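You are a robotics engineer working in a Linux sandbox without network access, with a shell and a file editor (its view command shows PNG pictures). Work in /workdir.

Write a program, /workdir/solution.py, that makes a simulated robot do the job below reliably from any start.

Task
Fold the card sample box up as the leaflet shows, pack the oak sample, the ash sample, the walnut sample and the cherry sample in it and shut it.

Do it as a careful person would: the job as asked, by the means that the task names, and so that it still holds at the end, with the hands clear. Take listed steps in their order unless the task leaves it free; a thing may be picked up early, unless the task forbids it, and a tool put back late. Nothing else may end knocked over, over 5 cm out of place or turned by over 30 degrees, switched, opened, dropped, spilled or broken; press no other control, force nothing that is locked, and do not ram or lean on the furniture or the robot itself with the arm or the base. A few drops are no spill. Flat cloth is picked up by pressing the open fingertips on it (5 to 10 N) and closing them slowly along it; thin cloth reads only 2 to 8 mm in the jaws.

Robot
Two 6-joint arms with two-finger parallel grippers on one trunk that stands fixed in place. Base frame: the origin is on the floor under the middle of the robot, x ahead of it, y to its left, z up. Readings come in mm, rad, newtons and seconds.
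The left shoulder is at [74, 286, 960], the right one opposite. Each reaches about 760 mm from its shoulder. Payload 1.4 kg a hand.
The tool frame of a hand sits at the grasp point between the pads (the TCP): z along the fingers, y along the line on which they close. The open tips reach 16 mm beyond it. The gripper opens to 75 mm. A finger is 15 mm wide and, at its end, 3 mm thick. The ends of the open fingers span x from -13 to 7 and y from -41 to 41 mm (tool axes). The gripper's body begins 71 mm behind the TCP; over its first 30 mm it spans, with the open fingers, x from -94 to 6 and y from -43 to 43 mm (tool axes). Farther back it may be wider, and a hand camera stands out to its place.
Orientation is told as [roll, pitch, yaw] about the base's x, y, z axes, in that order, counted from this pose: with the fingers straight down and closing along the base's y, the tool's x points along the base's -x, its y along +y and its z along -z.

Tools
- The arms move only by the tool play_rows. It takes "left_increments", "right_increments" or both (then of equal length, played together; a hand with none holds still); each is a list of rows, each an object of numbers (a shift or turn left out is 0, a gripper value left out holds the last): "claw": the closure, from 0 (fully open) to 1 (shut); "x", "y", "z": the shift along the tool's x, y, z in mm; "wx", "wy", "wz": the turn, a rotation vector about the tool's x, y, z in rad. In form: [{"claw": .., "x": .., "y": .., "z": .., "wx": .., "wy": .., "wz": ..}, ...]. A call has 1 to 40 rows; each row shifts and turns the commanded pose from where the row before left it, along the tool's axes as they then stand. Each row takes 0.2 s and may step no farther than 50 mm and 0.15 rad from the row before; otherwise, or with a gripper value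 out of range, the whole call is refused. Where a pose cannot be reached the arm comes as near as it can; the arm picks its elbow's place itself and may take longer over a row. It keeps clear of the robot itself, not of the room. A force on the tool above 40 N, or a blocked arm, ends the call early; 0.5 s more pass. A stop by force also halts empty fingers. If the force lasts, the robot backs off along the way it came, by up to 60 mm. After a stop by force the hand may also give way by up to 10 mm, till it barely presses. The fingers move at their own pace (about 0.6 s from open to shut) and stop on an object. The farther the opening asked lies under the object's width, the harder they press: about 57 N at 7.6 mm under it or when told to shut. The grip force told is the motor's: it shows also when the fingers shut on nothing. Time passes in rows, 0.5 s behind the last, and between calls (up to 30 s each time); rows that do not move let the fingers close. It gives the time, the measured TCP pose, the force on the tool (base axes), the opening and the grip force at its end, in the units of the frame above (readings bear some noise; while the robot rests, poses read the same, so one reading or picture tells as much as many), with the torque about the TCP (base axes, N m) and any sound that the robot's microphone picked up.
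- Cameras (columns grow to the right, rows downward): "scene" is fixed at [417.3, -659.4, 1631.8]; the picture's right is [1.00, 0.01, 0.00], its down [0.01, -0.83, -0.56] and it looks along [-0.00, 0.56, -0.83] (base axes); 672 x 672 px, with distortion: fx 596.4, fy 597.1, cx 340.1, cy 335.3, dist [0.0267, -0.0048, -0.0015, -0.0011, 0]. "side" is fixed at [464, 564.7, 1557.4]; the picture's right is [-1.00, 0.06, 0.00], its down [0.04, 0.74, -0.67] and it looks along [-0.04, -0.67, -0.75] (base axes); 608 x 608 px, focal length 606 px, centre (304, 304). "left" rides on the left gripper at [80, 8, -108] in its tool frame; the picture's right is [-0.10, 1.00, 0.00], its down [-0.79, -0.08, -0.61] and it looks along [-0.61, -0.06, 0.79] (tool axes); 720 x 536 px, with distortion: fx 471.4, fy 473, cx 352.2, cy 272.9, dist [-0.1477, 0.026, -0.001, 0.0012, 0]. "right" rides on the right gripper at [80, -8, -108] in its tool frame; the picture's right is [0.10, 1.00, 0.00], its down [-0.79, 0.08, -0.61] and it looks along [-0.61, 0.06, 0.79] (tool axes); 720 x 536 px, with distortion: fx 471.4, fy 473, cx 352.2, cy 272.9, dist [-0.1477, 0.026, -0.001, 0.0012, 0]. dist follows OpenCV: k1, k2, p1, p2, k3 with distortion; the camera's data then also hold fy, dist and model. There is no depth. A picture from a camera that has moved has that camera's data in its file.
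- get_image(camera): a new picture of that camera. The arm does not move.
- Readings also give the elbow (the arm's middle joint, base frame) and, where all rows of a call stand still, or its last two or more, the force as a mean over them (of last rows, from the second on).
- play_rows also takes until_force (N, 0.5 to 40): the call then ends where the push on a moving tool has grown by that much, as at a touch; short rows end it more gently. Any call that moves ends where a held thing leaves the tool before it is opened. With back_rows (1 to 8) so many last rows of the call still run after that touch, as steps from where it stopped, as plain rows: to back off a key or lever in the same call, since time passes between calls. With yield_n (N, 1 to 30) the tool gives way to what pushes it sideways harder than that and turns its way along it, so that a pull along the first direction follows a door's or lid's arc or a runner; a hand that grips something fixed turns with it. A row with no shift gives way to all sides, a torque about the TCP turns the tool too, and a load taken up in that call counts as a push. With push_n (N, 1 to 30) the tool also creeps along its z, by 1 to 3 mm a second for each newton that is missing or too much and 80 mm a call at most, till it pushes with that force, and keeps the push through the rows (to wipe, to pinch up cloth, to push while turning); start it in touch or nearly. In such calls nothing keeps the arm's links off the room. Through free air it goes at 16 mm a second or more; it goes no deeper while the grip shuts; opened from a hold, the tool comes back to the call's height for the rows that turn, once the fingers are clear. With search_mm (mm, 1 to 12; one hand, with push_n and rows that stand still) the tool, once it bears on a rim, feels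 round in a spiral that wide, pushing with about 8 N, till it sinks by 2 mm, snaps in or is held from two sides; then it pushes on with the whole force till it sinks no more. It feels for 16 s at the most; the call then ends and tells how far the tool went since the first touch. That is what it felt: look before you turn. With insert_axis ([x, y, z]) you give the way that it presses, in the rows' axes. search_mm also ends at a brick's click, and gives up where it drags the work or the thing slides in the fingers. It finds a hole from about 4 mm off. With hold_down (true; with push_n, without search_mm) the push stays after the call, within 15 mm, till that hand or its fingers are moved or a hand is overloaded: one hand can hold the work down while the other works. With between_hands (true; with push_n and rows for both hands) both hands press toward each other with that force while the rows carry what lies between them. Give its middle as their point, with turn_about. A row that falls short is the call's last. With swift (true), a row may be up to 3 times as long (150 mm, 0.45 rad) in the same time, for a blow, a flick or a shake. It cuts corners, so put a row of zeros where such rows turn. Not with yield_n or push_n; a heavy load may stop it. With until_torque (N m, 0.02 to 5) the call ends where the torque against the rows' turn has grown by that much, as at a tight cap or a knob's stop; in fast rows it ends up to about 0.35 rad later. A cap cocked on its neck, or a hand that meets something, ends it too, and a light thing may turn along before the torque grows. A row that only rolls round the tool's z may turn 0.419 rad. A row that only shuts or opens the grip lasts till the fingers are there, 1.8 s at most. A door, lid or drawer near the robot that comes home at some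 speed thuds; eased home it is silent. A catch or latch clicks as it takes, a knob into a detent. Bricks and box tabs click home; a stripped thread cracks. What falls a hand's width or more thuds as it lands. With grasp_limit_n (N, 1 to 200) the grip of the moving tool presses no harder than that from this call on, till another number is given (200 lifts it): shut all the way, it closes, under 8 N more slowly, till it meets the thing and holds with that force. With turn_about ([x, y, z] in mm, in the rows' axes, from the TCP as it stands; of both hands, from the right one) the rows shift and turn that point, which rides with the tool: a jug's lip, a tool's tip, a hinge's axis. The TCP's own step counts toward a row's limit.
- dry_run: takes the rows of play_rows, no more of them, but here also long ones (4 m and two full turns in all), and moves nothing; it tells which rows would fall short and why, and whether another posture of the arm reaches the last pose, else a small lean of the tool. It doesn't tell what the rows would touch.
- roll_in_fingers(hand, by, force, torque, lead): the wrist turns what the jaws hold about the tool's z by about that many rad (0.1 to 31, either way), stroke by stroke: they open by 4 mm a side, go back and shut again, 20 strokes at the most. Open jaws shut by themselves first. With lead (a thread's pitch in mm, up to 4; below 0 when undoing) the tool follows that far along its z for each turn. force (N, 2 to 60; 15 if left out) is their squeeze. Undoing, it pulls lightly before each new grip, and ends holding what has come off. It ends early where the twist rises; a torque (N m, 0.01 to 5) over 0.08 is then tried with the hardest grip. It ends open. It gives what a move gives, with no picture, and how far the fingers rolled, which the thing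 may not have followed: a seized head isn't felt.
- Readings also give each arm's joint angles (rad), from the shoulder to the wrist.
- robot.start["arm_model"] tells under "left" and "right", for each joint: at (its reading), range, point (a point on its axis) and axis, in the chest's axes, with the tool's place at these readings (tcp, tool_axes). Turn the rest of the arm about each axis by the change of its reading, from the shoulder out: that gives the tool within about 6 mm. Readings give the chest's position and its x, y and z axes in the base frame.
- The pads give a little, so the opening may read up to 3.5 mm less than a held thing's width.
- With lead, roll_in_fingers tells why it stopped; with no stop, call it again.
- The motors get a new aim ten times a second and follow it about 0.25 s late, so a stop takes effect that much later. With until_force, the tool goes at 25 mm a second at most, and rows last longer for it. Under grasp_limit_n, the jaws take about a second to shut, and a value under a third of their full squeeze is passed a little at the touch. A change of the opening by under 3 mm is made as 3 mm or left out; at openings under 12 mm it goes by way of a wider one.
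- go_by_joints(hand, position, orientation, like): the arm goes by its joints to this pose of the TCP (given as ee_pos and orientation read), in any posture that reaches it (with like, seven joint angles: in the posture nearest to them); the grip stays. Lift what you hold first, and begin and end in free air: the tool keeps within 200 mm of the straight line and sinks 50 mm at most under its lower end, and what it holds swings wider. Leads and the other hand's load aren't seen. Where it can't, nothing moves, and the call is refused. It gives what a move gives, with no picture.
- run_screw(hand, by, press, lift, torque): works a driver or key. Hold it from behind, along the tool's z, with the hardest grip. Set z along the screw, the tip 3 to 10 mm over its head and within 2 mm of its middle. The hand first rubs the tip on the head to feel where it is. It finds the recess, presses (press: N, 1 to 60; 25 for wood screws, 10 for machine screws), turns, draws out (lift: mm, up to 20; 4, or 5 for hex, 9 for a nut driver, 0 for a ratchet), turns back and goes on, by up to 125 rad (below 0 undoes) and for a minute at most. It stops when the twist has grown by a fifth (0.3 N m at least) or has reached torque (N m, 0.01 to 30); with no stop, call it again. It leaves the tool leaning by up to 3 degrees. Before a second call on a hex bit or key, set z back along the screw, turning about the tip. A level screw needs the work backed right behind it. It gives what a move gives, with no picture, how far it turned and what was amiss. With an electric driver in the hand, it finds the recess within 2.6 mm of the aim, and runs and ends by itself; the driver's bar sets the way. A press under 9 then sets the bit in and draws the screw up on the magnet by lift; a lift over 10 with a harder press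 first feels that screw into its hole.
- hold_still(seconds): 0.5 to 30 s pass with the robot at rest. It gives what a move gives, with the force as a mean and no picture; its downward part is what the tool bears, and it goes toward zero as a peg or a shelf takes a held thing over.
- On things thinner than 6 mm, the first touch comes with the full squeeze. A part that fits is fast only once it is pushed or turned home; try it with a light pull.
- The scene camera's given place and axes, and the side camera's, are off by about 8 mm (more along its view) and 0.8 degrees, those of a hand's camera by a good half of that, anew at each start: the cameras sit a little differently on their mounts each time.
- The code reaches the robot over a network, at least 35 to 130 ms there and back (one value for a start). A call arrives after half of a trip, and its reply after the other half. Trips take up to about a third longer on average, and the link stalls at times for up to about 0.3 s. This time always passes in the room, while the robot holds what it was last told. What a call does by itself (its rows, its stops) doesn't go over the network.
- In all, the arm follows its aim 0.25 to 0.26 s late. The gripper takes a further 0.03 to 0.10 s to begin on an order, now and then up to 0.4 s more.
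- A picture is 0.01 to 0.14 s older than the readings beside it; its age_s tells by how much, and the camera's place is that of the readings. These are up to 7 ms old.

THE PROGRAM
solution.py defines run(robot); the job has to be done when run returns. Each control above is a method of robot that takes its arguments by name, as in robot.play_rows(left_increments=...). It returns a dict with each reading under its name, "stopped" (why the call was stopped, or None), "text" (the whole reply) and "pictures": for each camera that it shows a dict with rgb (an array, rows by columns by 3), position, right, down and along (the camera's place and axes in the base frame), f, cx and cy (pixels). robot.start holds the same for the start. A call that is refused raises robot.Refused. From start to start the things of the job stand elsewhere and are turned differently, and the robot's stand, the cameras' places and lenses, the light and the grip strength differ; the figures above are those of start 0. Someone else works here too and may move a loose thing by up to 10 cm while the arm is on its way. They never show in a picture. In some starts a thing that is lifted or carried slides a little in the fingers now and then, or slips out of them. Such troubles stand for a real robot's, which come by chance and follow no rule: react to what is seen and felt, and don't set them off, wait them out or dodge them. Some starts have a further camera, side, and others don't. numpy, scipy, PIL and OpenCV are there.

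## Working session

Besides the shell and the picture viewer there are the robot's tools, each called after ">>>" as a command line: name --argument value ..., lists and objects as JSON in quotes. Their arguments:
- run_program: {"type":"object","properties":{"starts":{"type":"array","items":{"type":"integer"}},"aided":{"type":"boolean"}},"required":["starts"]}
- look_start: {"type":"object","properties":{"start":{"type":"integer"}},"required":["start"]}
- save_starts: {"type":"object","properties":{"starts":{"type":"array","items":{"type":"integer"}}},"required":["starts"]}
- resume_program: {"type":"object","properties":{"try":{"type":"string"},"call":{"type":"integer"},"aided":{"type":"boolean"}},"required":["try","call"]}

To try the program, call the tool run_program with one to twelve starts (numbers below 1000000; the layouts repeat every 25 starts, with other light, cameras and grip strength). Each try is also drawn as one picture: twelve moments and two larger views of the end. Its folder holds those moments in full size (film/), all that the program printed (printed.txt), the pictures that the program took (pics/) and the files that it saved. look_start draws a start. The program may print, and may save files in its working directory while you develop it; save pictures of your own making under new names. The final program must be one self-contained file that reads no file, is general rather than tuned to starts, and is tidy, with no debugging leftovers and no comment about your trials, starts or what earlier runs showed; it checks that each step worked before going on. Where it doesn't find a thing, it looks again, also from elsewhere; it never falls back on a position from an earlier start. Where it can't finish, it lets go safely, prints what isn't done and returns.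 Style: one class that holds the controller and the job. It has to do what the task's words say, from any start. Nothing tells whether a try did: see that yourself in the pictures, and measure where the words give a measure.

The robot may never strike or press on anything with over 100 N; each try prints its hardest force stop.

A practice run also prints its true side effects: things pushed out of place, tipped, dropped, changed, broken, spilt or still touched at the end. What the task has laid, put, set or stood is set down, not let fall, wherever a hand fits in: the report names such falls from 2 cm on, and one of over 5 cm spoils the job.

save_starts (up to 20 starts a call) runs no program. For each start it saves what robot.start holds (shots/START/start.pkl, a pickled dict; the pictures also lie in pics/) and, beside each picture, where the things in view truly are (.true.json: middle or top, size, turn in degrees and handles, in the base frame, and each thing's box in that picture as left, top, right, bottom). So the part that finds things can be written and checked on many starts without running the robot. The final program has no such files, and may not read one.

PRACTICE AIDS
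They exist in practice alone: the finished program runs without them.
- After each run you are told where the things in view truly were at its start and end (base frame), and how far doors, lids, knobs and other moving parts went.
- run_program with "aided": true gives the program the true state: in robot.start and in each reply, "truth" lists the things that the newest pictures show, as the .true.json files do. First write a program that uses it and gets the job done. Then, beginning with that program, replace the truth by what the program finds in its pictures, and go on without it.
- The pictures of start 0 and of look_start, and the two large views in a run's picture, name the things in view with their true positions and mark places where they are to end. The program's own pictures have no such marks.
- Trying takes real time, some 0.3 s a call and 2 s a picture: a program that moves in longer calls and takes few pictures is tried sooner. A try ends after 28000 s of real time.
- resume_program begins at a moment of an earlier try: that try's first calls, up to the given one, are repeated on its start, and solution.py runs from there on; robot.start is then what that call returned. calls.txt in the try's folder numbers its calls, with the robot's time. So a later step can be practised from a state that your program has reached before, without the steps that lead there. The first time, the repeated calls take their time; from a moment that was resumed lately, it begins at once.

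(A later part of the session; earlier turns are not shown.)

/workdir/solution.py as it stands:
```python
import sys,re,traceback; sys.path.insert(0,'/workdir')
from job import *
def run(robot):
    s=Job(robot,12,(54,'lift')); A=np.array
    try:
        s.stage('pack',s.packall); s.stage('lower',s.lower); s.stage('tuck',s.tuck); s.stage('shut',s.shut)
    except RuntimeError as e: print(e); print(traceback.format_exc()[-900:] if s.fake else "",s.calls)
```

```bash
cd /workdir && cat job.py
```

```text
from dev import *
from model import frames,PAN
EDGES=np.array([(x,y*np.interp(z,[-34,-10,16],[16.5,7,2.4]),z) for z in np.arange(16,-35,-2.5) for x in(6.5,-5-(16-z)*.93) for y in(1,-1)])
class Job(Core):
    FH,LH=R,L
    def ang(s,n,guess=0): return guess if s.fake else s.T[n]['now']
    def tipway(s,h,p,F=(0,0,0),free=()):
        d=(p-s.kin[h].pt[0])*[1,1,0]; r=np.linalg.norm(d); d/=r
        return Way(tool(p,d*tan(np.clip((r-370)/4.5,0,50))-UP,-d)@TF(p=-TIP),F,gap=0,free=free)
    def drag(s,B1,N=10,mu=.4):
        s.B=B0=s.box(); pts={s.LH:[0,285,3],s.FH:[0,-152,3]}
        w=lambda h,B,dz=0,F=(0,0,0),free=():s.tipway(h,ap(B,pts[h])+dz*UP,F,free)
        s.go({h:[w(h,B0,60),w(h,B0,8)] for h in pts}); s.servo({h:w(h,B0,0,-N*UP,[UP]) for h in pts},extra=0)
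        D={h:unit(ap(B1,p)-ap(B0,p)) for h,p in pts.items()}
        s.servo({h:[w(h,lerp(B0,B1,t),0,N*(mu*D[h]-UP),[UP]) for t in np.linspace(0,1,4)] for h in pts},step=10); s.B=B1; s.state('dragged')
        if s.fake: s.T[''].update(centre=B1[:3,3]+UP,yaw=np.degrees(lg(B1[:3,:3])[2]))
        s.go({h:[w(h,B1,0,-N*UP),w(h,B1),w(h,B1,70)] for h in pts},step=15)
    def place(s):
        s.B=s.box(); s.joints({s.LH:s.tipway(s.LH,ap(s.B,[0,285,150])),s.FH:s.tipway(s.FH,ap(s.B,[0,-152,150]))}); s.pic('scene')
        for k in range(3):
            G=TF(rv([0,0,rad(3)]),[384,-115,740]); D=inv(G)@s.box()
            if np.linalg.norm(D[:3,3])<6 and abs(D[1,0])<.02: break
            s.drag(G)
    def hold(s,h,p,N=20,ang=None):
        w=lambda dz,n=0:s.W([p[0],p[1],3+dz],np.r_[p[2:4],-1],np.array([cos(p[4]),sin(p[4]),0]),F=-n*UP,gap=0,free=[UP] if n else [])
        s.go({h:[w(80),w(8)]}); s.go({h:w(0,N)},step=4); s.holder=h
        if s.fake and ang: import opt; print('  holder clears',round(opt.clear(s,h,w(0),opt.cloud(ang))))
        T=s.true(h); s.held=Way(TF(s.way[h].T[:3,:3],T[:3,3]+(T[:3,:3]-s.way[h].T[:3,:3])@TIP),-N*UP,gap=0,free=[UP]); s.way[h]=s.held
    def unhold(s): s.go({s.holder:[s.held.up(0),s.held.up(80)]})
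    def push(s,h,ways,share=.8,**kw):
        ways=ways if isinstance(ways,list) else [ways]; H=s.held
        return s.servo({h:ways,s.holder:[Way(H.T,H.F-share*w.F*[1,1,0],gap=0,free=H.free) for w in ways]},skip=s.holder,**kw)
    def fold(s,h,c,o,x,Lp,top,tilt=0,a0=16,lean=5.5,deep=10,extra=8):
        """take the raised edge of a panel (hinge through c, outward o, length Lp) on the outer pad and push it over"""
        rt=lambda a:(o*cos(a)+UP*sin(a),UP*cos(a)-o*sin(a))
        def P(p,a=0,F=(0,0,0)):
            k=np.interp(a,[20,90],[tilt/3,tilt]); z=-UP*cos(lean)-o*sin(lean)
            return s.W(p,z*cos(k)-x*sin(k),x*cos(k)+z*sin(k),F,75,o)
        e=c+Lp*rt(a0)[0]; e[2]=3
        s.go({h:[P(e+o*9+65*UP),P(e+o*9+8*UP)]}); s.servo({h:P(e+o*8)}); W=[P(e,0,-5*o)]
        for a in np.linspace(a0,top,int((top-a0)/8)+1)[1:]:
            r,t=rt(a); p=c+Lp*r-1.5*t-deep*UP if a<83 else c+(Lp-deep)*r-np.interp(a,[100,170],[1.5,2])*t
            W.append(P(p,a,np.interp(a,[135,150],[3.5,extra])*t if a>83 else -np.interp(a,[30,60],[5,3.5])*o+np.interp(a,[20,45],[1.5,0])*UP))
        s.push(h,W,step=9); s.state(' bent')
        end=min(105,.57*top+12); back=[P(c+(Lp-deep)*rt(a)[0]-4*rt(a)[1],90) for a in np.linspace(top-20,end,3)]; p=c+o*(22+max(0,Lp*cos(.5*top)-10))+UP*(Lp-6)
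        s.go({h:back+[P(p,90),P(p+25*UP,90)]}); s.state(' free',[])
    def side(s,sg):
        s.B=s.box(); x=sg*V; park=s.W([sg*60,-130,80],[0,.35,-1],x=x,gap=75); s.go({s.FH:[s.W([sg*60,-130,90],[0,.35,-1],gap=75),park]})
        s.hold(s.LH,[-42,20,.12,-.92,135] if sg>0 else [20,55,.29,-.7,198],19); s.B=s.box()
        s.fold(s.FH,np.array([sg*91.6,-20 if sg>0 else -32,1.5]),sg*U,x,47.8,153,-sg*29); s.go({s.FH:park}); s.unhold()
    def pinch(s,h,c,o,x,Lp,top=42,N=27,squeeze=16):
        """break a crease with one hand: one tip bears on the panel behind it, the other pad takes the edge"""
        s.B=s.box(); dd=67-Lp; p=np.r_[c[:2],3]-dd*o
        def P(a,gap=None,N=0,cmd=None,dz=0,share=1):
            e=np.array([dd+Lp*cos(a),Lp*sin(a)-3]); phi=np.degrees(np.arctan2(e[1],e[0]))
            w=s.W(p+dz*UP,o*sin(phi)-UP*cos(phi),x,gap=gap or np.hypot(*e),pad=-o)
            return Way(w.T,-N*UP,w.at*[0,share,1],cmd)
        s.go({h:[P(0,75,0,75,60),P(0,75,0,75,8)]},grasp_limit_n=200); s.go({h:P(0,75,10,share=0)},step=4)
        s.go({h:P(0,75,N,share=.65)}); s.go({h:[P(0,None,N,0,share=.65)]*6},grasp_limit_n=squeeze); log=[]
        for a in np.linspace(0,top,int(top/7)+1)[1:]:
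            s.go({h:P(a,None,N)},turn=.025); log.append('%.0f/%.0f'%(s.last[h+'_finger_gap'],s.last[h+'_grasp_force']))
        s.state(' bent '+' '.join(log),[h])
        s.go({h:[P(top,None,N,75)]+[P(top,75,N,75)]*2+[P(top,75,0,75),P(top,75,0,75,30),P(0,75,0,75,90)]})
    def park(s,h,gap=75):
        return s.W([-20,-220,130],[0,.2,-1],gap=gap) if h==s.FH else s.W([-20,310,130],[0,-.2,-1],gap=gap)
    def crease(s):
        s.B=s.box(); s.go({h:s.park(h) for h in(L,R)}); s.pic('scene'); A=np.array
        s.pinch(s.FH,A([91.6,-20,0]),U,V,47.8,48); s.go({s.FH:s.W([0,-60,110])})
        s.pinch(s.FH,A([-91.6,-20,0]),-U,-V,47.8,43); s.go({s.FH:s.W([0,-60,110])})
        s.pinch(s.FH,A([0,-128,0]),-V,-U,49.4,64); s.go({s.FH:s.park(s.FH)})
        s.pinch(s.LH,A([87,211,0]),U,V,40,50); s.go({s.LH:s.W([0,211,110])})
        s.pinch(s.LH,A([-87,211,0]),-U,V,40,50); s.go({s.LH:s.W([0,211,110])})
        s.pinch(s.LH,A([0,267.6,0]),V,-U,40.7,50); s.go({s.LH:s.park(s.LH)}); s.pic('scene'); s.state('creased',[])
    def touch(s,name,ang,pt,lean,F=0,off=0):
        """the shut fingers, with their tip at this point of a panel, against its outer face"""
        T=frames(ang)[name]; w=s.W(ap(T,[*pt,0]),np.r_[lean[:2],-1],np.array([cos(lean[2]),sin(lean[2]),0]),F*T[:3,2],0); A=s.B@T
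        Q=ap(inv(A)@w.T,EDGES); poly=np.float32(PAN[name][3]); near=[cv2.pointPolygonTest(poly,(float(a),float(b)),True)>-1 for a,b,_ in Q]
        w.T=TF(p=-(Q[near,2].max()+off)*A[:3,2])@w.T; return w
    def earways(s,sg,end,lean,top=152,n=13):
        k='lr'[sg>0]; name=k+'bf'[end<0]+'e'
        ang=lambda a:{k+'s':np.interp(a,[110,150],[87,79]),name:a}
        P=lambda a,F=0,off=0:s.touch(name,ang(a),(sg*119,end*113),lean,F,off)
        return P(-28,0,4),[P(a,np.interp(a,[-20,10],[0,1])) for a in np.linspace(-15,top,n)],[P(a,0,2) for a in np.linspace(top-20,70,4)]+[P(65,0,4)],ang
    def ears(s,end,cfg):
        h,g=(s.FH,s.LH) if end<0 else (s.LH,s.FH); s.B=s.box(); s.go({k:s.park(k,0) for k in(h,g)}); s.hold(g,cfg[0],12)
        for sg,lean in zip((1,-1),cfg[1:]):
            s.B=s.box(); a,b,c,_=s.earways(sg,end,lean); s.go({h:[a.up(60),a.up(25)]}); s.servo({h:a},step=13)
            s.push(h,b,step=12); s.state(' bent'); s.go({h:c+[c[-1].up(55)]}); s.state(' free',[])
        if end>0: s.go({h:s.park(h,0)}); s.unhold(); return
        for sg,lean in zip((-1,1),cfg[:0:-1]):
            k='lr'[sg>0]+'s'; P=lambda a,F=0:s.touch(k,{k:a},(sg*124,-45),lean,F)
            s.go({h:[P(62).up(55),P(62)]}); s.push(h,[P(75),P(92,2)]); s.state(' upright'); s.go({h:[P(75),P(75).up(55)]}); s.state(' free',[])
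    def rollways(s,u=0):
        chain=lambda T:dict(zip(('fw','wt','iw'),[np.interp(T,[22,65,108,155,180,270],y) for y in([0,25,55,85,91,91],[0,8,15,28,42,89],[22,32,38,42,47,90])]))
        def P(T,gap,F):
            A=frames(chain(T))['iw']; l=np.interp(T,[60,110,180,210,240],[40,30,27,15,0]); z=V*sin(l)-UP*cos(l)
            if gap: return s.W(ap(A,[u,-161,0]),z,-U,F*A[:3,2],gap,V)
            w=s.touch('iw',chain(T),(u,-167),(0,tan(l),180),F); w.T[2,3]+=max(744-ap(w.T,TIP)[2],0); return w
        first=s.W([u,-184,4],V*sin(40)-UP*cos(40),gap=0)
        return first,[s.W([u,-171,4],V*sin(40)-UP*cos(40),gap=0)]+[P(T,0,1.5) for T in(45,60,75,90,100)],[P(T,np.interp(T,[100,120,180,210,240],[20,46,44,39,28]),2) for T in np.arange(110,241,10)]
    def roll(s):
        h,g=s.FH,s.LH; s.B=s.box()
        a,b,c=s.rollways(); s.go({h:[a.up(70),a.up(12)]},grasp_limit_n=200); s.servo({h:a}); t=lambda:s.state(' ',[h])
        s.push(h,b,step=12,extra=0); t()
        for k in range(0,len(c),3): s.push(h,c[k:k+3],step=12,extra=0,cap=6); t()
        for gap in(20,12,7,0): s.go({h:[s.W([0,-73.2,19],gap=gap)]*3}); t()
        s.go({h:[s.W([0,-73.2,19],gap=40)]*3+[s.W([0,-73.2,80],gap=40),s.park(h)]}); s.unhold(); s.go({g:s.park(g)}); s.pic('scene'); s.state('rolled',[])
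    def hookways(s,u=0):
        chain=lambda T:dict(zip(('fw','wt','iw'),[np.interp(T,[120,134,160,180,210,240,270],y) for y in([40,53,75,86,89,90,90],[7,7,8,12,16,22,70],[73,74,77,82,105,128,110])]))
        def P(T,F=0):
            A=frames(chain(T)); b=ap(A['iw'],[u,-163,0]); l=np.interp(T,[180,210,240],[30,17,3]); d=V*cos(l)+UP*sin(l); n=A['fw'][:3,2]
            gap=np.clip((b-ap(A['fw'],[u,-100,-1]))@n/(d@n),12,70)+np.interp(T,[150,180],[6,0])
            return s.W(b,V*sin(l)-UP*cos(l),-U,F*A['iw'][:3,2],gap,V)
        return P(120),[P(T,np.interp(T,[130,180],[1,4])) for T in np.arange(130,241,10)]
    def hook(s):
        h,g=s.FH,s.LH; s.B=s.box(); s.go({k:s.park(k,0) for k in(h,g)}); s.hold(g,[4,42,.11,-.45,172],14); s.B=s.box()
        a,c=s.hookways(); s.go({h:[a.up(40),a]}); t=lambda:s.state(' ',[h]); print([round(w.gap) for w in c])
        for k in range(0,len(c),3): s.push(h,c[k:k+3],step=12,extra=0,cap=6); t()
    def click(s):
        h,g=s.FH,s.LH; t=lambda:s.state(' ')
        s.push(h,s.W([0,-69,22],gap=18),cap=6); t()
        for gap in(14,11,9,7,5,0): s.go({h:[s.W([0,-73.2,22],gap=gap)]*3}); t()
        s.pic(h); s.pic(g)
        s.go({h:[s.W([0,-73.2,20],gap=0)]+[s.W([0,-73.2,19],gap=40)]*3+[s.W([0,-73.2,80],gap=40),s.park(h)]}); s.unhold(); s.go({g:s.park(g)}); s.pic('scene'); s.state('rolled',[])
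    def palm(s,u=-68):
        h,g=s.FH,s.LH; t=lambda:s.state(' '); PALM=np.array([-94,0,-71.])
        s.B=s.box(); s.go({k:s.park(k,0) for k in(h,g)}); s.hold(g,[-10,50,.11,-.6,172],14); s.B=s.box()
        a,c=s.hookways(u); s.go({h:[a.up(40),a]}); s.push(h,c[:-1],step=12,extra=0,cap=6); t()
        def P(k,v,z,gap,N=0):
            w=s.W([u,v,z],-UP*cos(k)-U*sin(k),gap=gap); return Way(w.T,-N*UP,PALM if N else TIP,gap,free=[UP] if N else [])
        s.push(h,[P(12,-67,30,26,0),P(22,-67,28,26,0),P(29,-67,26,26,0)],cap=6); t()
        s.go({h:[P(29,-67,25,26,24)]*2}); t()
    def click(s,u=-68):
        h,g=s.FH,s.LH; t=lambda:s.state(' ',[h]); PALM=np.array([-94,0,-71.])
        def P(k,v,z,gap,N=0):
            w=s.W([u,v,z],-UP*cos(k)-U*sin(k),gap=gap); return Way(w.T,-N*UP,PALM if N else TIP,gap,free=[UP] if N else [])
        for gap in(16,7,14,18,22,14,18,10,16,5,14,3): s.go({h:[P(29,-73.2+(gap-9)/3.5,24,gap,24)]*4}); t()
        s.pic('side')
        s.go({h:[P(29,-73,24,40,24)]*3+[P(29,-73,26,40),P(20,-73,80,40),s.park(h)]}); s.unhold(); s.go({g:s.park(g)}); s.pic('scene'); s.state('rolled',[])
    TRAY=dict(ls=90,rs=90,lfe=90,rfe=90,lbe=82,rbe=82,fw=90,wt=90,iw=90)
    def wing(s,sg):
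        h,g=s.LH,s.FH; s.B=s.box()
        if sg>0: s.go({k:s.park(k,0) for k in(h,g)})
        s.go({g:s.W([0,40,100],[0,.5,-1],gap=0),h:s.W([sg*80,280,100],[0,-.3,-1],x=V,gap=75)})
        s.hold(g,[-33,147,.17,.4,137] if sg>0 else [45,172,.35,.71,189],21,s.TRAY); s.B=s.box()
        s.fold(h,np.array([sg*87,235,1.5]),sg*U,V,40,166,29,extra=4,deep=8); s.unhold()
    def flap(s):
        h,g=s.LH,s.FH; s.B=s.box(); s.go({g:s.W([0,20,100],[0,.5,-1],gap=0),h:[s.W([-50,290,100],[0,-.2,-1],x=V,gap=75),s.W([0,290,100],gap=75)]})
        s.hold(g,[0,20,.1,.3,180],17,s.TRAY); s.B=s.box(); s.fold(h,np.array([0,267.6,1.5]),V,-U,40.7,112,deep=8)
    def behind(s,ang,gap=0,F=0,off=0,l=35):
        """the front finger's back against the fold of the flap"""
        n=UP*sin(l)-V*cos(l); e=ap(frames(ang)['l'],[0,268.5,0]); w=s.W(e-off*n,-V*sin(l)-UP*cos(l),gap=gap)
        at=np.array([0,np.sign(w.T[:3,1]@s.B[:3,:3]@n)*(gap/2+5),1]); return Way(w.T@TF(p=TIP-at),s.B[:3,:3]@n*F,at,gap)
    def lift(s):
        h,g=s.LH,s.FH; s.unhold(); s.hold(g,[0,14,.1,.53,180],14,s.TRAY); s.B=s.box(); t=lambda:s.state(' ',[h])
        def P(a,gap,F=0,d=13):
            f=np.interp(a,[0,60],[60,35]); A=frames({'bw':a,'lff':f})['lff']; r=V*cos(a)+UP*sin(a)
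            return s.W(ap(A,[0,267.6+d,1.5]),-A[:3,1],gap=gap,F=F*(1.5*r+np.cross(U,r)),free=[r] if F else [])
        s.go({h:[P(0,26,0,75),P(0,26,0,50)]}); s.servo({h:P(0,26)},step=13); s.go({h:[P(0,0)]*4},grasp_limit_n=12); t()
        for A in([6,12,20],[28,36,45],[53,60]): s.push(h,[P(a,None,1) for a in A],step=16,extra=0,cap=4); t()
        s.go({h:[P(a,None) for a in(50,40,30,20)]+[P(20,30)]*3+[P(20,30,0,60)]}); t()
        P=lambda a,F=0,off=0:s.behind({'bw':a},0,F,off,np.interp(a,[20,60],[45,35]))
        s.go({h:[P(6).up([0,35,110]),P(6).up([0,25,12])]},grasp_limit_n=200); s.servo({h:P(6).up([0,8,0])},step=13); t()
        for A in([6,12,20],[30,40],[50,60,70],[80,88,94]): s.push(h,[P(a,.8) for a in A],step=18,extra=0,cap=4); t()
        s.pic('side'); s.go({h:[P(a) for a in(80,70,60,50,40,30)]+[P(30).up([0,25,0]),P(30).up([0,35,90])]}); s.unhold(); s.go({g:s.park(g)}); s.pic('scene'); s.state('lifted',[])
    def pack(s,name,slot):
        t=s.T[name+' sample']; c=np.array([*t['centre'][:2],740.]); h=L if c[1]>-80 else R; s.B=s.box(); d=s.kin[h].pt[0]-c; best=np.degrees(np.arctan2(d[1],d[0]))
        a=t['yaw']+(90 if t['size'][0]<t['size'][1] else 0); a+=180*round((best-a)/180); x=np.array([cos(a),sin(a),0]); k=8 if h==R else 18
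        P=lambda z,gap:Way(tool(c+z*UP,-UP*cos(k)-x*sin(k),x)@TF(p=-TIP),gap=gap); Q=lambda z,gap=None,dv=0:s.W([slot[0],slot[1]+dv,z],-UP*cos(k)+U*sin(k),gap=gap)
        via=[s.W([-140,v,115],-UP*cos(k)+U*sin(k)) for v in(280,160,40)] if h==L else []
        s.go({h:[P(130,75),P(30,75)]}); s.servo({h:P(4,75)},step=14); s.go({h:[P(4,0)]*5},grasp_limit_n=200)
        s.go({h:[P(120 if h==L else 70,None)]+via+[Q(70),Q(35)]}); s.servo({h:Q(30)}); s.servo({h:Q(7)},step=8,extra=1); s.go({h:[Q(6,50)]*3+[Q(70,50)]+(via[::-1] or [Q(100,50),s.park(h)])},grasp_limit_n=200)
        s.pic('scene'); t=s.T[name+' sample']; print(name,ap(inv(s.B),t['centre']),t['yaw'],t['tilt'])
    def packall(s):
        s.go({s.LH:s.W([-140,300,130],[.14,0,-1],gap=75)}); s.pic('scene')
        for n,p in(('oak',(38,-23)),('ash',(-38,-23)),('cherry',(38,30)),('walnut',(-38,30))):
            for k in range(3):
                s.pack(n,p)
                if s.fake or abs(ap(inv(s.B),s.T[n+' sample']['centre'])[1])<70: break
    def against(s,bw,l,sv,lean,gap,F=0,off=0):
        """the back of the front finger against the lid, its tip sv from the lid's hinge"""
        A=s.B@frames({'bw':bw,'l':l})['l']; w=s.W([0,0,0],-V*sin(lean)-UP*cos(lean),gap=gap); sg=-np.sign(w.T[:3,1]@s.B[:3,1])
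        z=np.arange(16,-50,-1.); Q=np.c_[0*z,sg*(gap/2+np.interp(z,[-47,-34,-10,16],[22,16.5,7,2.4])),z]; T=TF(w.T[:3,:3],ap(A,[0,124.5+sv,0])-w.T[:3,:3]@Q[0])
        q=ap(inv(A)@T,Q); i=np.argmax(np.where(q[:,1]<268.5,q[:,2],-99)); return Way(TF(p=-(q[i,2]+off)*A[:3,2])@T,F*A[:3,2],Q[i],gap)
    def lower(s):
        h,g=s.LH,s.FH; s.B=s.box(); t=lambda:s.state(' '); stop=lambda dv=0,dz=0:s.W([0,-80+dv,30+dz],[0,1,-1],gap=0)
        s.go({g:[stop(-15,60),stop(-6)]}); s.servo({g:stop()})
        P=s.lidway; a=P(30,0,128); s.go({h:[s.W([-140,370,150],[.1,-.3,-1],gap=66),a.up([0,90,80]),a.up([0,70,0]),a.up([0,15,0])]})
        for A in([(30,0,128),(45,0,124),(60,0,118)],[(75,0,112),(90,0,105),(90,15,98)],[(90,30,90),(90,45,78)],[(90,58,66),(90,68,58)]): s.servo({h:[P(*a,1) for a in A]},step=16,extra=0,cap=4)
        t()
    def lidway(s,a,l,sv,F=0,off=0,back=0):
        w=s.against(a,l,sv,np.interp(l,[68,90],[32,26]) if l else 35,66,F,off); return w.plus(np.r_[-back*s.B[:3,1],0,0,0])
    def backway(s,p,lean,deep,F=(0,0,0)):
        """the shut fingers, their back toward the lid, with the point `deep` from the tip at p"""
        w=s.W(p,V*sin(lean)-UP*cos(lean),gap=0); at=np.array([0,np.sign(w.T[:3,1]@s.B[:3,1])*np.interp(deep,[0,26,50],[2.4,7,16.5]),16-deep])
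        return Way(w.T@TF(p=TIP-at),s.B[:3,:3]@F,at,0)
    def tuck(s):
        h,g=s.LH,s.FH; t=lambda:s.state(' '); P=s.lidway; E=lambda l,f:ap(frames({'bw':90,'l':l,'lff':f})['lff'],[0,308.3,0])
        Q=lambda l,f,F,deep=11,dv=0:s.backway(E(l,f)+dv*V,np.interp(f,[70,110],[6,24]),deep,F*(V-UP*np.interp(f,[50,90],[.35,0])))
        s.go({g:[s.W([0,-125,35],[0,1,-1],gap=0),Q(68,50,0,11,-30),Q(68,50,0,11,-12)]}); s.servo({g:Q(68,50,0,11,-7)}); t()
        for A in([(50,1),(60,2)],[(72,2.5),(85,3)],[(100,3),(112,3)]): s.servo({g:[Q(68,*a) for a in A],h:[P(90,68,58,1.5,0,a[1]) for a in A]},step=5,extra=0,cap=4); t()
        s.pic('scene')
        for l,N in((72,5),(76,7),(80,8)): s.servo({g:s.backway(np.array([0,-57,51.]),28,0,3*V),h:P(90,l,58,N,0,3)},step=3,extra=0,cap=4); t()
        s.go({g:[s.backway(np.array([0,-70,60.]),30,0),s.backway(np.array([0,-100,75.]),30,0),s.park(g,0)],h:P(90,80,58,5)}); t()
    def shut(s):
        h,g=s.LH,s.FH; t=lambda:s.state(' '); P=s.lidway
        s.servo({h:[P(90,85,59,7),P(90,90,60,10)]},extra=0,cap=4); t(); s.go({h:[P(90,90,60,18)]*2}); t()
        w=P(90,90,60); s.go({h:[w,w.up([0,8,10]),w.up([0,30,90]),s.park(h)]}); s.pic('scene'); s.state('shut',[]); s.call('hold_still',seconds=10); s.pic('side'); s.state('shut',[])
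```

```bash
cd /workdir && cat dev.py; echo ------; cat fake.py; echo -----; cat model.py
```

```text
from lib import *
import glob,os,re
KP=np.array([80,80,80,10,10,10.]); BAND=np.array([5,15,8,11,11,10])*1e-3
TIP=np.array([0,0,16.]); L,R='left','right'; U,V,UP=np.eye(3); rad=np.radians
sin=lambda a:np.sin(rad(a)); cos=lambda a:np.cos(rad(a)); tan=lambda a:np.tan(rad(a))
class Way:
    """true pose of the TCP, the force the tool is to apply (base axes) at a tool point, the jaw opening"""
    def __init__(s,T,F=(0,0,0),at=TIP,gap=None,M=(0,0,0),free=()):
        s.T=T; s.F=np.array(F,float); s.M=np.cross(T[:3,:3]@at,s.F)/1000+M; s.gap=gap; s.at=np.array(at,float); s.free=free
    def to(s,o,t):
        w=Way(lerp(s.T,o.T,t),s.F*(1-t)+o.F*t,s.at*(1-t)+o.at*t,o.gap,free=o.free); w.M=s.M*(1-t)+o.M*t; return w
    def plus(s,w):
        o=s.to(s,0); o.F=s.F+w[:3]; o.M=s.M+w[3:]+np.cross(s.T[:3,:3]@s.at,w[:3])/1000; return o
    def up(s,d): return Way(TF(p=np.asarray(d)*(UP if np.ndim(d)==0 else 1))@s.T,at=s.at,gap=s.gap)
class Core:
    maxlean=25
    def __init__(s,robot,start,ck=None):
        s.r=robot; s.st=robot.start; s.T={}; s.calls=0; s.done=[]; s.fake=type(robot).__name__=='Fake'; s.no=start; s.pics=[]
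        if ck:
            o=pickle.load(open('/workdir/runs/%03d_start%d/ck_%s.pkl'%(ck[0],start,ck[1]),'rb')); o.pop('fake'); s.__dict__.update(o)
            if s.fake: robot.set(s.qc,s.T); print('resume at call',s.calls)
            elif 'left_ee_pos' in robot.start: assert np.allclose(robot.start['left_ee_pos'],s.last['left_ee_pos'],atol=3),'wrong checkpoint'
            return
        s.note(robot.start); s.kin={h:Kin(s.st,h) for h in(L,R)}
        X=pickle.load(open('/workdir/v/calx.pkl','rb')); s.X={h:X[start,h] for h in s.kin}
        s.cmd={h:s.meas(h) for h in s.kin}; s.w={}; s.way={}; s.qd={}; s.fr={}; s.qc={}
        for h in s.kin: s.sync(h)
    def stage(s,name,f,*a):
        if name in s.done: return
        f(*a); s.done.append(name); print('== %s done, call %d'%(name,s.calls),s.r.worst if s.fake else '')
        if s.fake: s.r.worst={}
        o={k:v for k,v in s.__dict__.items() if k not in('r','pics')}; o['st']={k:v for k,v in s.st.items() if k!='pictures'}
        pickle.dump(o,open('ck_%s.pkl'%name,'wb'))
    def call(s,name,**kw):
        r=getattr(s.r,name)(**kw); s.calls+=1; s.note(r)
        if not s.fake and hasattr(s,'B'):
            with open('trace.txt','a') as f: s.state(str(s.calls),file=f,full=True)
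        return r
    def sync(s,h): s.qc[h]=s.qd[h]=s.q(h); s.way[h]=Way(s.true(h)); s.fr[h]=np.zeros(6); s.w[h]=np.zeros(6)
    def meas(s,h): return TF(rpy2R(s.last[h+'_orientation']),s.last[h+'_ee_pos'])
    def q(s,h):
        q=np.array(s.last[h+'_joint angles'])[J6]; T,J=s.kin[h].jac(q); J=J[:3]
        return q+J.T@np.linalg.solve(J@J.T+1e4*np.eye(3),s.last[h+'_ee_pos']-T[:3,3])
    def note(s,r):
        if 'left_ee_pos' in r: s.last={k:v for k,v in r.items() if k!='pictures'}
        for l in r.get('text','').split('\n'):
            if re.search('sound|click|hear|thud|micro',l): print('   SOUND',l[:150])
        s.seen=[]
        for t in r.get('truth',[]):
            n=t['name'].replace('card sample box','').strip(); n=''.join(w[0] for w in n.split())+('f' if n.endswith('flap') else '') if 'moves' in t else n
            s.T[n]=t; s.seen.append(n)
        return r
    def pic(s,c): return s.call('get_image',camera=c)['pictures'][c]
    def box(s):
        b=s.T['']; a=rad(b['yaw']); B=TF(rv([0,0,a]),[b['centre'][0],b['centre'][1],740])
        if s.fake: return B
        pv={'ls':(-91.6,0),'rs':(91.6,0),'fw':(0,-76.6),'bw':(0,76.6)}; flat=lambda n:n in s.seen and abs(s.T[n]['now'])<3
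        if flat('bw'): pv['l']=(0,124.5)
        if flat('bw') and flat('l'): pv['lff']=(0,267.6)
        if flat('fw'): pv['wt']=(0,-124.5)
        A=np.array([complex(*p) for n,p in pv.items() if n in s.seen]+[0]); Z=np.array([complex(*s.T[n]['pivot'][:2]) for n in pv if n in s.seen]+[complex(*b['centre'][:2])])
        if len(A)<4: return B
        a=np.angle(((Z-Z.mean())*np.conj(A-A.mean())).sum()); t=Z.mean()-A.mean()*np.exp(1j*a); return TF(rv([0,0,a]),[t.real,t.imag,740])
    def load(s,h):
        e=s.qc[h]-s.q(h); return KP*(e-np.clip(e,-BAND,BAND))
    def true(s,h):
        if s.fake and h in s.way: return s.way[h].T
        q=s.q(h); x=s.X[h]; K=s.kin[h]; return TF(rv(x[27:30]),x[24:27])@K.fk(q+x[:6]+x[12:18]*(grav(K,q)-.7*s.load(h)))
    def solve(s,h,w,seed):
        """joints for a way point; where the joints run out, the tool leans about its working point"""
        x=s.X[h]; K=s.kin[h]; G=inv(TF(rv(x[27:30]),x[24:27]))@w.T; p=ap(G,w.at); q=seed+x[:6]
        lo=K.rng[:,0]+[.1,.1,.45,.1,.15,.1]+x[:6]; hi=K.rng[:,1]-[.1,.1,.1,.08,.15,.1]+x[:6]; Wt=np.array([1,1,1,25,25,25.])
        for k in range(60):
            T,J=K.jac(q); Jp=np.r_[J[:3]+np.cross(J[3:].T,T[:3,:3]@w.at).T,J[3:]]*Wt[:,None]; e=np.r_[p-ap(T,w.at),lg(G[:3,:3]@T[:3,:3].T)]*Wt; g=Jp.T@e
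            on=np.ones(6,bool)
            for _ in range(3):
                A=Jp*on; d=np.linalg.solve(A.T@A+4*np.eye(6),A.T@e); out=(q<=lo)&(d<0)|(q>=hi)&(d>0)
                if not out.any(): break
                on&=~out
            q=np.clip(q+d*min(1,.25/(abs(d).max()+1e-9)),lo,hi)
            if abs(d).max()<1e-4: break
        s.leaned=np.degrees(np.linalg.norm(e[3:])/25); tau=J.T@np.r_[w.F/1000,w.M]
        if np.linalg.norm(e[:3])>2 or s.leaned>s.maxlean: raise RuntimeError('UNREACH %s %s %s %s'%(h,p,e,np.round(q,2).tolist()))
        if s.fake and s.leaned>1.5: s.r.worst[h+' leaned']=max(s.r.worst.get(h+' leaned',(0,)),(round(s.leaned),round(p[2]-740),'call %d'%s.calls))
        return q-x[:6]-x[12:18]*(grav(K,q)-.7*tau),tau
    def send(s,plan,**kw):
        """plan: per hand a list of (commanded joints, gap)"""
        k=0; N=len(next(iter(plan.values())))
        while k<N:
            rows={h:[] for h in plan}; idx=[]
            while k<N and len(idx)<34:
                n=1
                for h in plan:
                    D=inv(s.cmd[h])@s.kin[h].fk(plan[h][k][0]); n=max(n,int(np.ceil(max(np.linalg.norm(D[:3,3])/45,np.linalg.norm(lg(D[:3,:3]))/.135))))
                for h in plan:
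                    a=s.qc[h]; b,gap=plan[h][k]
                    for j in range(n):
                        s.qc[h]=a+(b-a)*(j+1)/n; C=s.kin[h].fk(s.qc[h]); D=inv(s.cmd[h])@C; s.cmd[h]=C
                        row=dict(zip(['x','y','z','wx','wy','wz'],map(float,np.round(np.r_[D[:3,3],lg(D[:3,:3])],6))))
                        if gap is not None: row['claw']=float(np.clip(1-gap/75,0,1))
                        rows[h].append(row)
                idx+=[k]*n; k+=1
            r=s.call('play_rows',**{h+'_increments':v for h,v in rows.items()},**kw)
            short=[k+': '+v for k,v in r.items() if 'out of reach' in k]
            if r['stopped'] and 'left the tool' in r['stopped']:
                print('  (',r['stopped'][:60],')'); k=idx[int(re.search(r'row (\d+)',r['stopped']).group(1))-1]
                for h in plan: s.cmd[h]=s.meas(h); s.qc[h]=s.q(h)
            elif r['stopped'] or short: s.state('STOPPED'); print(r['stopped'],short); raise RuntimeError('stop')
        return r
    def go(s,ways,step=25,turn=.1,**kw):
        rows={h:[] for h in ways}
        for h in ways: s.way[h]=s.way[h].plus(s.w[h]); s.w[h]=np.zeros(6)
        for G in s.path(ways,step,turn): s.aim(G,rows)
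        return s.send(rows,**kw)
    def joints(s,ways):
        """swing the joints straight to these poses"""
        rows={h:[] for h in ways}; A={h:s.qd[h] for h in ways}; Q={h:s.solve(h,w,s.kin[h].at)[0] for h,w in ways.items()}
        n=int(max(abs(Q[h]-A[h]).max() for h in ways)/.06)+1
        for i in range(n):
            x=s.X; s.aim({h:Way(trueT(s.kin[h],x[h],A[h]+(Q[h]-A[h])*(i+1)/n),gap=ways[h].gap) for h in ways},rows)
        return s.send(rows)
    def path(s,ways,step,turn,dF=4):
        ways={h:w if isinstance(w,list) else [w] for h,w in ways.items()}; A={h:s.way[h] for h in ways}
        for k in range(max(map(len,ways.values()))):
            G={h:w[min(k,len(w)-1)] for h,w in ways.items()}; m=1
            for h,g in G.items():
                D=inv(A[h].T)@g.T; m=max(m,int(np.ceil(max(np.linalg.norm(D[:3,3])/step,np.linalg.norm(lg(D[:3,:3]))/turn,np.linalg.norm(g.F-A[h].F)/dF)-1e-6)))
            for i in range(m): yield {h:A[h].to(g,(i+1)/m) for h,g in G.items()}
            A=G
    def aim(s,G,rows):
        for h,w in G.items():
            K=s.kin[h]; q,tau=s.solve(h,w.plus(s.w[h]),s.qd[h]); s.fr[h]=np.clip(s.fr[h]+(q-s.qd[h])/.003,-1,1); s.qd[h]=q; s.way[h]=w
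            tau*=min(1,.29/(abs(tau/KP).max()+1e-9)); rows[h].append((np.clip(q+tau/KP+BAND*s.fr[h],K.rng[:,0]+.01,K.rng[:,1]-.01),w.gap))
        if s.fake: s.r.check(s,{**s.qc,**{h:rows[h][-1][0] for h in G}})
        return rows
    def lever(s,h):
        T,J=s.kin[h].jac(s.q(h)); return (J[:3]+np.cross(J[3:].T,T[:3,:3]@s.way[h].at).T)/1000
    def force(s,h): return np.linalg.lstsq(s.lever(h).T/(KP*BAND)[:,None],(s.qc[h]-s.q(h))/BAND,rcond=None)[0]
    def correct(s,h,gain,cap):
        w=s.way[h]; e=(ap(w.T,w.at)-ap(s.true(h),w.at))/1000; J=s.lever(h); K=np.linalg.inv(J/KP@J.T); P=np.eye(3)
        for n in w.free: n=unit(P@n); P-=np.outer(n,n)
        f=P@(s.w[h][:3]+gain*K@P@e); s.w[h][:3]=f*min(1,cap/(np.linalg.norm(f)+1e-9)); return np.linalg.norm(P@e)*1000
    def servo(s,ways,step=6,turn=.06,gain=.7,tol=1.5,extra=3,cap=10,each=None,skip=None,**kw):
        for G in s.path(ways,step,turn,6):
            s.send(s.aim(G,{h:[] for h in G}),**kw); e=max(s.correct(h,gain,cap) for h in G if h!=skip)
            if each: each()
        for k in range(extra):
            if e<tol: break
            s.send(s.aim(G,{h:[] for h in G}),**kw); e=max(s.correct(h,gain,cap) for h in G if h!=skip)
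        return e
    def err(s,h):
        T=s.true(h); w=s.way[h]; return np.r_[ap(T,w.at)-ap(w.T,w.at),np.degrees(lg(T[:3,:3]@w.T[:3,:3].T))]
    def W(s,p,z=-UP,x=-U,F=(0,0,0),gap=None,pad=None,free=(),at=TIP):
        """a way point in the box frame; with pad, p is the end of the pad on that side"""
        A=s.B[:3,:3]; T=tool(ap(s.B,p),A@z,A@x); at=np.array(at,float)
        if pad is not None: at[:2]=np.clip(-100*T[2,0],-5,6.5),np.sign(T[:3,1]@A@pad)*gap/2
        return Way(T@TF(p=-at),A@F,at,gap,free=[A@n for n in free])
    def state(s,tag='',hs=(L,R),file=None,full=False):
        if s.fake: return
        b=s.T['']; Rb=s.B[:3,:3].T; I=lambda v:str(np.round(v).astype(int).tolist()).replace(' ','')
        o=' '.join('%s=%.0f'%(n,s.T[n]['now']) for n in sorted(s.seen) if abs(s.T[n].get('now',0))>1.5)
        more=lambda h:'p%s r%s '%(I(ap(inv(s.B),ap(s.way[h].T,s.way[h].at))),I(Rb@s.err(h)[3:])) if full else ''
        print(tag,'|',' | '.join('%s %se%s F%s w%s g%.0f'%(h[0],more(h),I(Rb@s.err(h)[:3]),str(np.round(Rb@s.force(h),1).tolist()).replace(' ',''),I(Rb@(s.w[h][:3]+s.way[h].F)),s.last[h+'_finger_gap']) for h in hs),'| box',I(ap(inv(s.B),b['centre'])),int(b['yaw']),b['tilt'] or '',o,file=file)
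------
from lib import *
import model,geo0,sys,runpy,os
class Refused(Exception): pass
class Fake:
    Refused=Refused
    def __init__(s,i):
        s.start=pickle.load(open(f'/workdir/shots/{i}/start.pkl','rb')); s.truth=list(geo0.truth(i).values()); s.start['truth']=s.truth
        s.K={h:Kin(s.start,h) for h in('left','right')}; s.q={h:np.array(s.start[h+'_joint angles'])[J6] for h in s.K}
        s.cmd={h:s.K[h].fk(s.q[h]) for h in s.K}; s.gap={h:75. for h in s.K}; s.n=0
    def set(s,qc,T):
        s.q=dict(qc); s.cmd={h:s.K[h].fk(s.q[h]) for h in s.K}; s.truth=list(T.values())
    def read(s):
        s.n+=1; r=dict(stopped=None,clock=0,truth=s.truth,pictures={},text='')
        for h in s.K:
            T=s.K[h].fk(s.q[h]); r.update({h+'_ee_pos':T[:3,3],h+'_orientation':R2rpy(T[:3,:3]),h+'_joint angles':np.insert(s.q[h],2,0),h+'_ft_force':np.zeros(3),h+'_mean force':np.zeros(3),h+'_finger_gap':s.gap[h],h+'_grasp_force':0})
        return r
    def check(s,d,qc):
        A={h:model.arm(s.K[h],d.qd[h]+d.X[h][:6],h,s.gap[h]) for h in s.K}; o=[]
        x=model.dist(A['left'],A['right'],22)
        if x[0]<22: o.append(('arms',x[0],x[1:]))
        C={h:model.arm(s.K[h],qc[h],h,s.gap[h]) for h in s.K}; x=model.dist(C['left'],C['right'],30)
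        if x[0]<30: o.append(('cmd arms',x[0],x[1:]))
        for h in s.K:
            x=model.dist(C[h][:-2],[model.boxpts((-100,-470,780),(140,470,830))],42)
            if x[0]<42: o.append((h+' plate',x[0],x[1]))
            z=min((a[:,2].min()-740,i) for i,a in enumerate(A[h]) if i not in(0,5))
            if z[0]<8: o.append((h+' table',*z))
            m=np.minimum(qc[h]-s.K[h].rng[:,0],s.K[h].rng[:,1]-qc[h])
            if m.min()<.04: o.append((h+' limit',m.min()*100,m.argmin()+1))
        for k,v,i in o:
            if k not in s.worst or v<s.worst[k][0]: s.worst[k]=(round(v),i,'call %d'%d.calls)
    worst={}
    def go_by_joints(s,hand,position,orientation,like=None):
        s.cmd[hand]=TF(rpy2R(orientation),position); s.q[hand],e=model.solve(hand,s.cmd[hand]); return s.read()
    def play_rows(s,**kw):
        for h in s.K:
            for w in kw.get(h+'_increments',[]):
                p=[w.get(k,0) for k in 'xyz']; a=[w.get('w'+k,0) for k in 'xyz']
                if np.linalg.norm(p)>50 or np.linalg.norm(a)>.15: print('   [call %d row too long]'%s.n,h,np.linalg.norm(p),np.linalg.norm(a))
                s.cmd[h]=s.cmd[h]@TF(rv(a),p); s.q[h],e=s.K[h].ik(s.cmd[h],s.q[h])
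                if 'claw' in w: s.gap[h]=75*(1-w['claw'])
        return s.read()
    def hold_still(s,seconds): return s.read()
    def get_image(s,camera): return dict(pictures=s.start['pictures'],truth=s.truth)
if __name__=='__main__':
    r=Fake(int(sys.argv[1])); os.chdir('/tmp'); runpy.run_path('/workdir/solution.py')['run'](r)
-----
from lib import *
from scipy.spatial import ConvexHull
# box: name -> (parent, pivot(u,v), axis, polygon)
def _mir(P): return [(-u,v) for u,v in P]
def _sym(P): return P+_mir(P)[::-1]
PAN={'base':(None,None,None,_sym([(91.6,-76.6),(91.6,76.6)]))}
for s,n in((1,'r'),(-1,'l')):
    m=(lambda P:P) if s>0 else _mir
    PAN[n+'s']=('base',(91.6*s,0),(0,-s,0),m([(91.6,-73.2),(139.4,-73.2),(139.4,73.2),(91.6,73.2)]))
    PAN[n+'fe']=(n+'s',(0,-73.2),(-1,0,0),m([(94.8,-73.2),(94.8,-133.1),(128,-133.1),(137.6,-112.5),(137.6,-73.2)]))
    PAN[n+'be']=(n+'s',(0,73.2),(1,0,0),m([(94.8,73.2),(137.6,73.2),(137.6,108.5),(128.3,129),(94.8,129)]))
PAN['fw']=('base',(0,-76.6),(-1,0,0),_sym([(91.5,-124.5),(91.5,-76.6)]))
PAN['wt']=('fw',(0,-124.5),(-1,0,0),_sym([(88.6,-131.4),(88.6,-124.5)]))
PAN['iw']=('wt',(0,-131.4),(-1,0,0),_sym([(85.7,-177.4),(88.6,-131.4)]))
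PAN['bw']=('base',(0,76.6),(1,0,0),_sym([(91.5,76.6),(91.5,124.5)]))
PAN['l']=('bw',(0,124.5),(1,0,0),_sym([(87,124.5),(87,267.6)]))
PAN['lff']=('l',(0,267.6),(1,0,0),_sym([(82.5,267.6),(70.3,308.3)]))
for s,n in((1,'r'),(-1,'l')):
    m=(lambda P:P) if s>0 else _mir
    PAN[n+'lw']=('l',(87*s,0),(0,-s,0),m([(87,130),(101,135.6),(112,148),(120,161.5),(127,176),(127,246),(87,262)]))
def frames(ang):
    F={}
    for n,(par,pv,ax,poly) in PAN.items():
        F[n]=np.eye(4) if par is None else F[par]@about(np.array([*pv,1.5]),ax,np.radians(ang.get(n,0)))
    return F
def panels(B,ang):
    return {n:ap(B@F,[(u,v,z) for z in(0,3) for u,v in PAN[n][3]]) for n,F in frames(ang).items()}
def finger(gap):
    out=[]
    for s in(1,-1):
        lv=[(16,-5,0,2.5),(-10,-29,.6,7),(-34,-52,1.8,16.5),(-47,-70,2.5,22),(-53,-94,3,24),(-68,-94,3,24)]
        for a,b in zip(lv,lv[1:]):
            out.append(np.array([(x,s*(gap/2+y),z) for z,x0,y0,y1 in(a,b) for x in(x0,6.5) for y in(y0,y1)]))
    return out
def boxpts(a,b): return np.array([(x,y,z) for x in(a[0],b[0]) for y in(a[1],b[1]) for z in(a[2],b[2])],float)
def cyl(a,b,r,n=10):
    a=np.array(a,float);b=np.array(b,float);d=unit(b-a);e=unit(np.cross(d,[.3,.5,.81]));f=np.cross(d,e)
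    return np.array([p+r*(np.cos(t)*e+np.sin(t)*f) for p in(a,b) for t in np.arange(n)*2*np.pi/n])
def hand(h,gap):
    y=8 if h=='left' else -8
    return finger(gap)+[boxpts((-94,-43,-88),(6,43,-68)),cyl((-44,0,-88),(-44,0,-190),29),boxpts((-85,-15,-115),(-60,15,-88)),cyl((-20,0,-118),(85,y,-118),5),ap(TF(rv([0,-.657,0]),[89,y,-120]),boxpts((-12,-12,-12),(12,12,12)))]
def arm(K,q,h,gap):
    T,P,A=K.chain(q); out=[ap(T,p) for p in hand(h,gap)]
    o=A[4]*np.sign(A[4]@(P[4]-ap(T,[-44,0,-167])))
    d=unit(P[3]-P[2]); n=np.cross(A[2],d); n*=np.sign(n@(np.cross(A[2],unit(P[3]-P[2])))) ; up=np.cross(d,A[2]) if h=='left' or 1 else None
    f=rv(A[2]*np.arctan2(60,245))@d; e=P[2]+.45*(P[3]-245*f-P[2])
    out+=[cyl(P[4]-o*5,P[4]+o*63,31),cyl(P[4]+o*12,P[4]+o*12+(P[3]-P[4]+o*40.5),24),cyl(P[3]-A[3]*36,P[3]+A[3]*36,33),cyl(e,P[3],32),np.r_[cyl(P[2]-A[2]*42,P[2]+A[2]*42,36),cyl(e+f*20-A[2]*42,e+f*20+A[2]*42,30)],cyl(P[1],P[2],33)]
    return out
def gjk(A,B):
    """distance between two convex hulls (0 if they overlap)"""
    from scipy.optimize import nnls
    D=(A[:,None]-B[None]).reshape(-1,3); w,_=nnls(np.r_[D.T,np.full((1,len(D)),1e3)],np.array([0,0,0,1e3])); return np.linalg.norm(D.T@w/w.sum())
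def dist(As,Bs,cap=60):
    best=(cap,None,None); cb=[(b.mean(0),np.linalg.norm(b-b.mean(0),axis=1).max()) for b in Bs]
    for i,a in enumerate(As):
        c=a.mean(0); r=np.linalg.norm(a-c,axis=1).max()
        for j,b in enumerate(Bs):
            if np.linalg.norm(c-cb[j][0])-r-cb[j][1]<best[0]:
                x=gjk(a,b)
                if x<best[0]: best=(x,i,j)
    return best
def draw(groups,eye,at,size=500,scale=1.1,up=(0,0,1),label=''):
    d=unit(np.array(at,float)-eye); r=unit(np.cross(d,up)); dn=np.cross(d,r); R=np.array([r,dn,d])
    im=np.full((size,size,3),235,np.uint8); zb=np.full((size,size),1e9)
    for hulls,col in groups:
        for H in hulls:
            Q=(H-at)@R.T*scale+[size/2,size/2,0]; ch=ConvexHull(Q)
            for s,e in zip(ch.simplices,ch.equations):
                if e[2]>-1e-3: continue
                t=Q[s]; x0,y0=np.maximum(t[:,:2].min(0).astype(int),0); x1,y1=np.minimum(t[:,:2].max(0).astype(int)+2,size)
                if x1<=x0 or y1<=y0: continue
                m=np.zeros((y1-y0,x1-x0),np.uint8); cv2.fillConvexPoly(m,np.round((t[:,:2]-[x0,y0])*8).astype(np.int32),1,shift=3)
                Y,X=np.mgrid[y0:y1,x0:x1]; z=np.clip(-(e[0]*X+e[1]*Y+e[3])/e[2],t[:,2].min(),t[:,2].max()); m=(m>0)&(z<zb[y0:y1,x0:x1])
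                zb[y0:y1,x0:x1][m]=z[m]; im[y0:y1,x0:x1][m]=np.array(col)*(.35+.65*abs(e[:3]@unit([.35,.5,.8])))
    cv2.putText(im,label,(4,16),0,.5,(0,0,0),1); return im
ST=pickle.load(open('/workdir/shots/1/start.pkl','rb')); KIN={h:Kin(ST,h) for h in('left','right')}
def solve(h,G):
    best=None
    for q0 in [KIN[h].at,[.4,.9,1.2,1,1.57,0],[.4,.7,2,0,1,-1],[.4,.7,2,0,2,1]]:
        q,e=KIN[h].ik(G,q0)
        if best is None or e<best[1]: best=(q,e)
        if e<.1: break
    return best
def scene(B,ang,hands,label='',views=None,size=440,scale=1.0):
    """hands: {h:(G true pose in world, gap)}"""
    A={};o=label
    for h,(G,gap) in hands.items():
        q,e=solve(h,G); A[h]=arm(KIN[h],q,h,gap); m=np.minimum(q-KIN[h].rng[:,0],KIN[h].rng[:,1]-q)
        o+=' | %s e%.0f lim j%d %.2f low %.0f'%(h[0],e,m.argmin()+1,m.min(),min(a[:,2].min() for a in A[h][1:5]+A[h][6:])-740)
    if len(A)==2: o+=' | arms %.0f (%s,%s)'%dist(A['left'],A['right'],99)
    Pn=panels(B,ang)
    for h in A:
        o+=' | '+h[0]+':'+','.join('%s%.0f'%(n,x) for n,p in Pn.items() for x in [dist(A[h][:15],[p],8)[0]] if x<8)
    print(o)
    if views:
        g=[(list(Pn.values()),(100,170,215))]+[(A[h],(200,120,100) if h=='left' else (110,190,110)) for h in A]
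        at=B[:3,3]+[0,0,70]
        return [draw(g,at+np.array(v,float),at,size,scale,label=label) for v in views]
    return []
```

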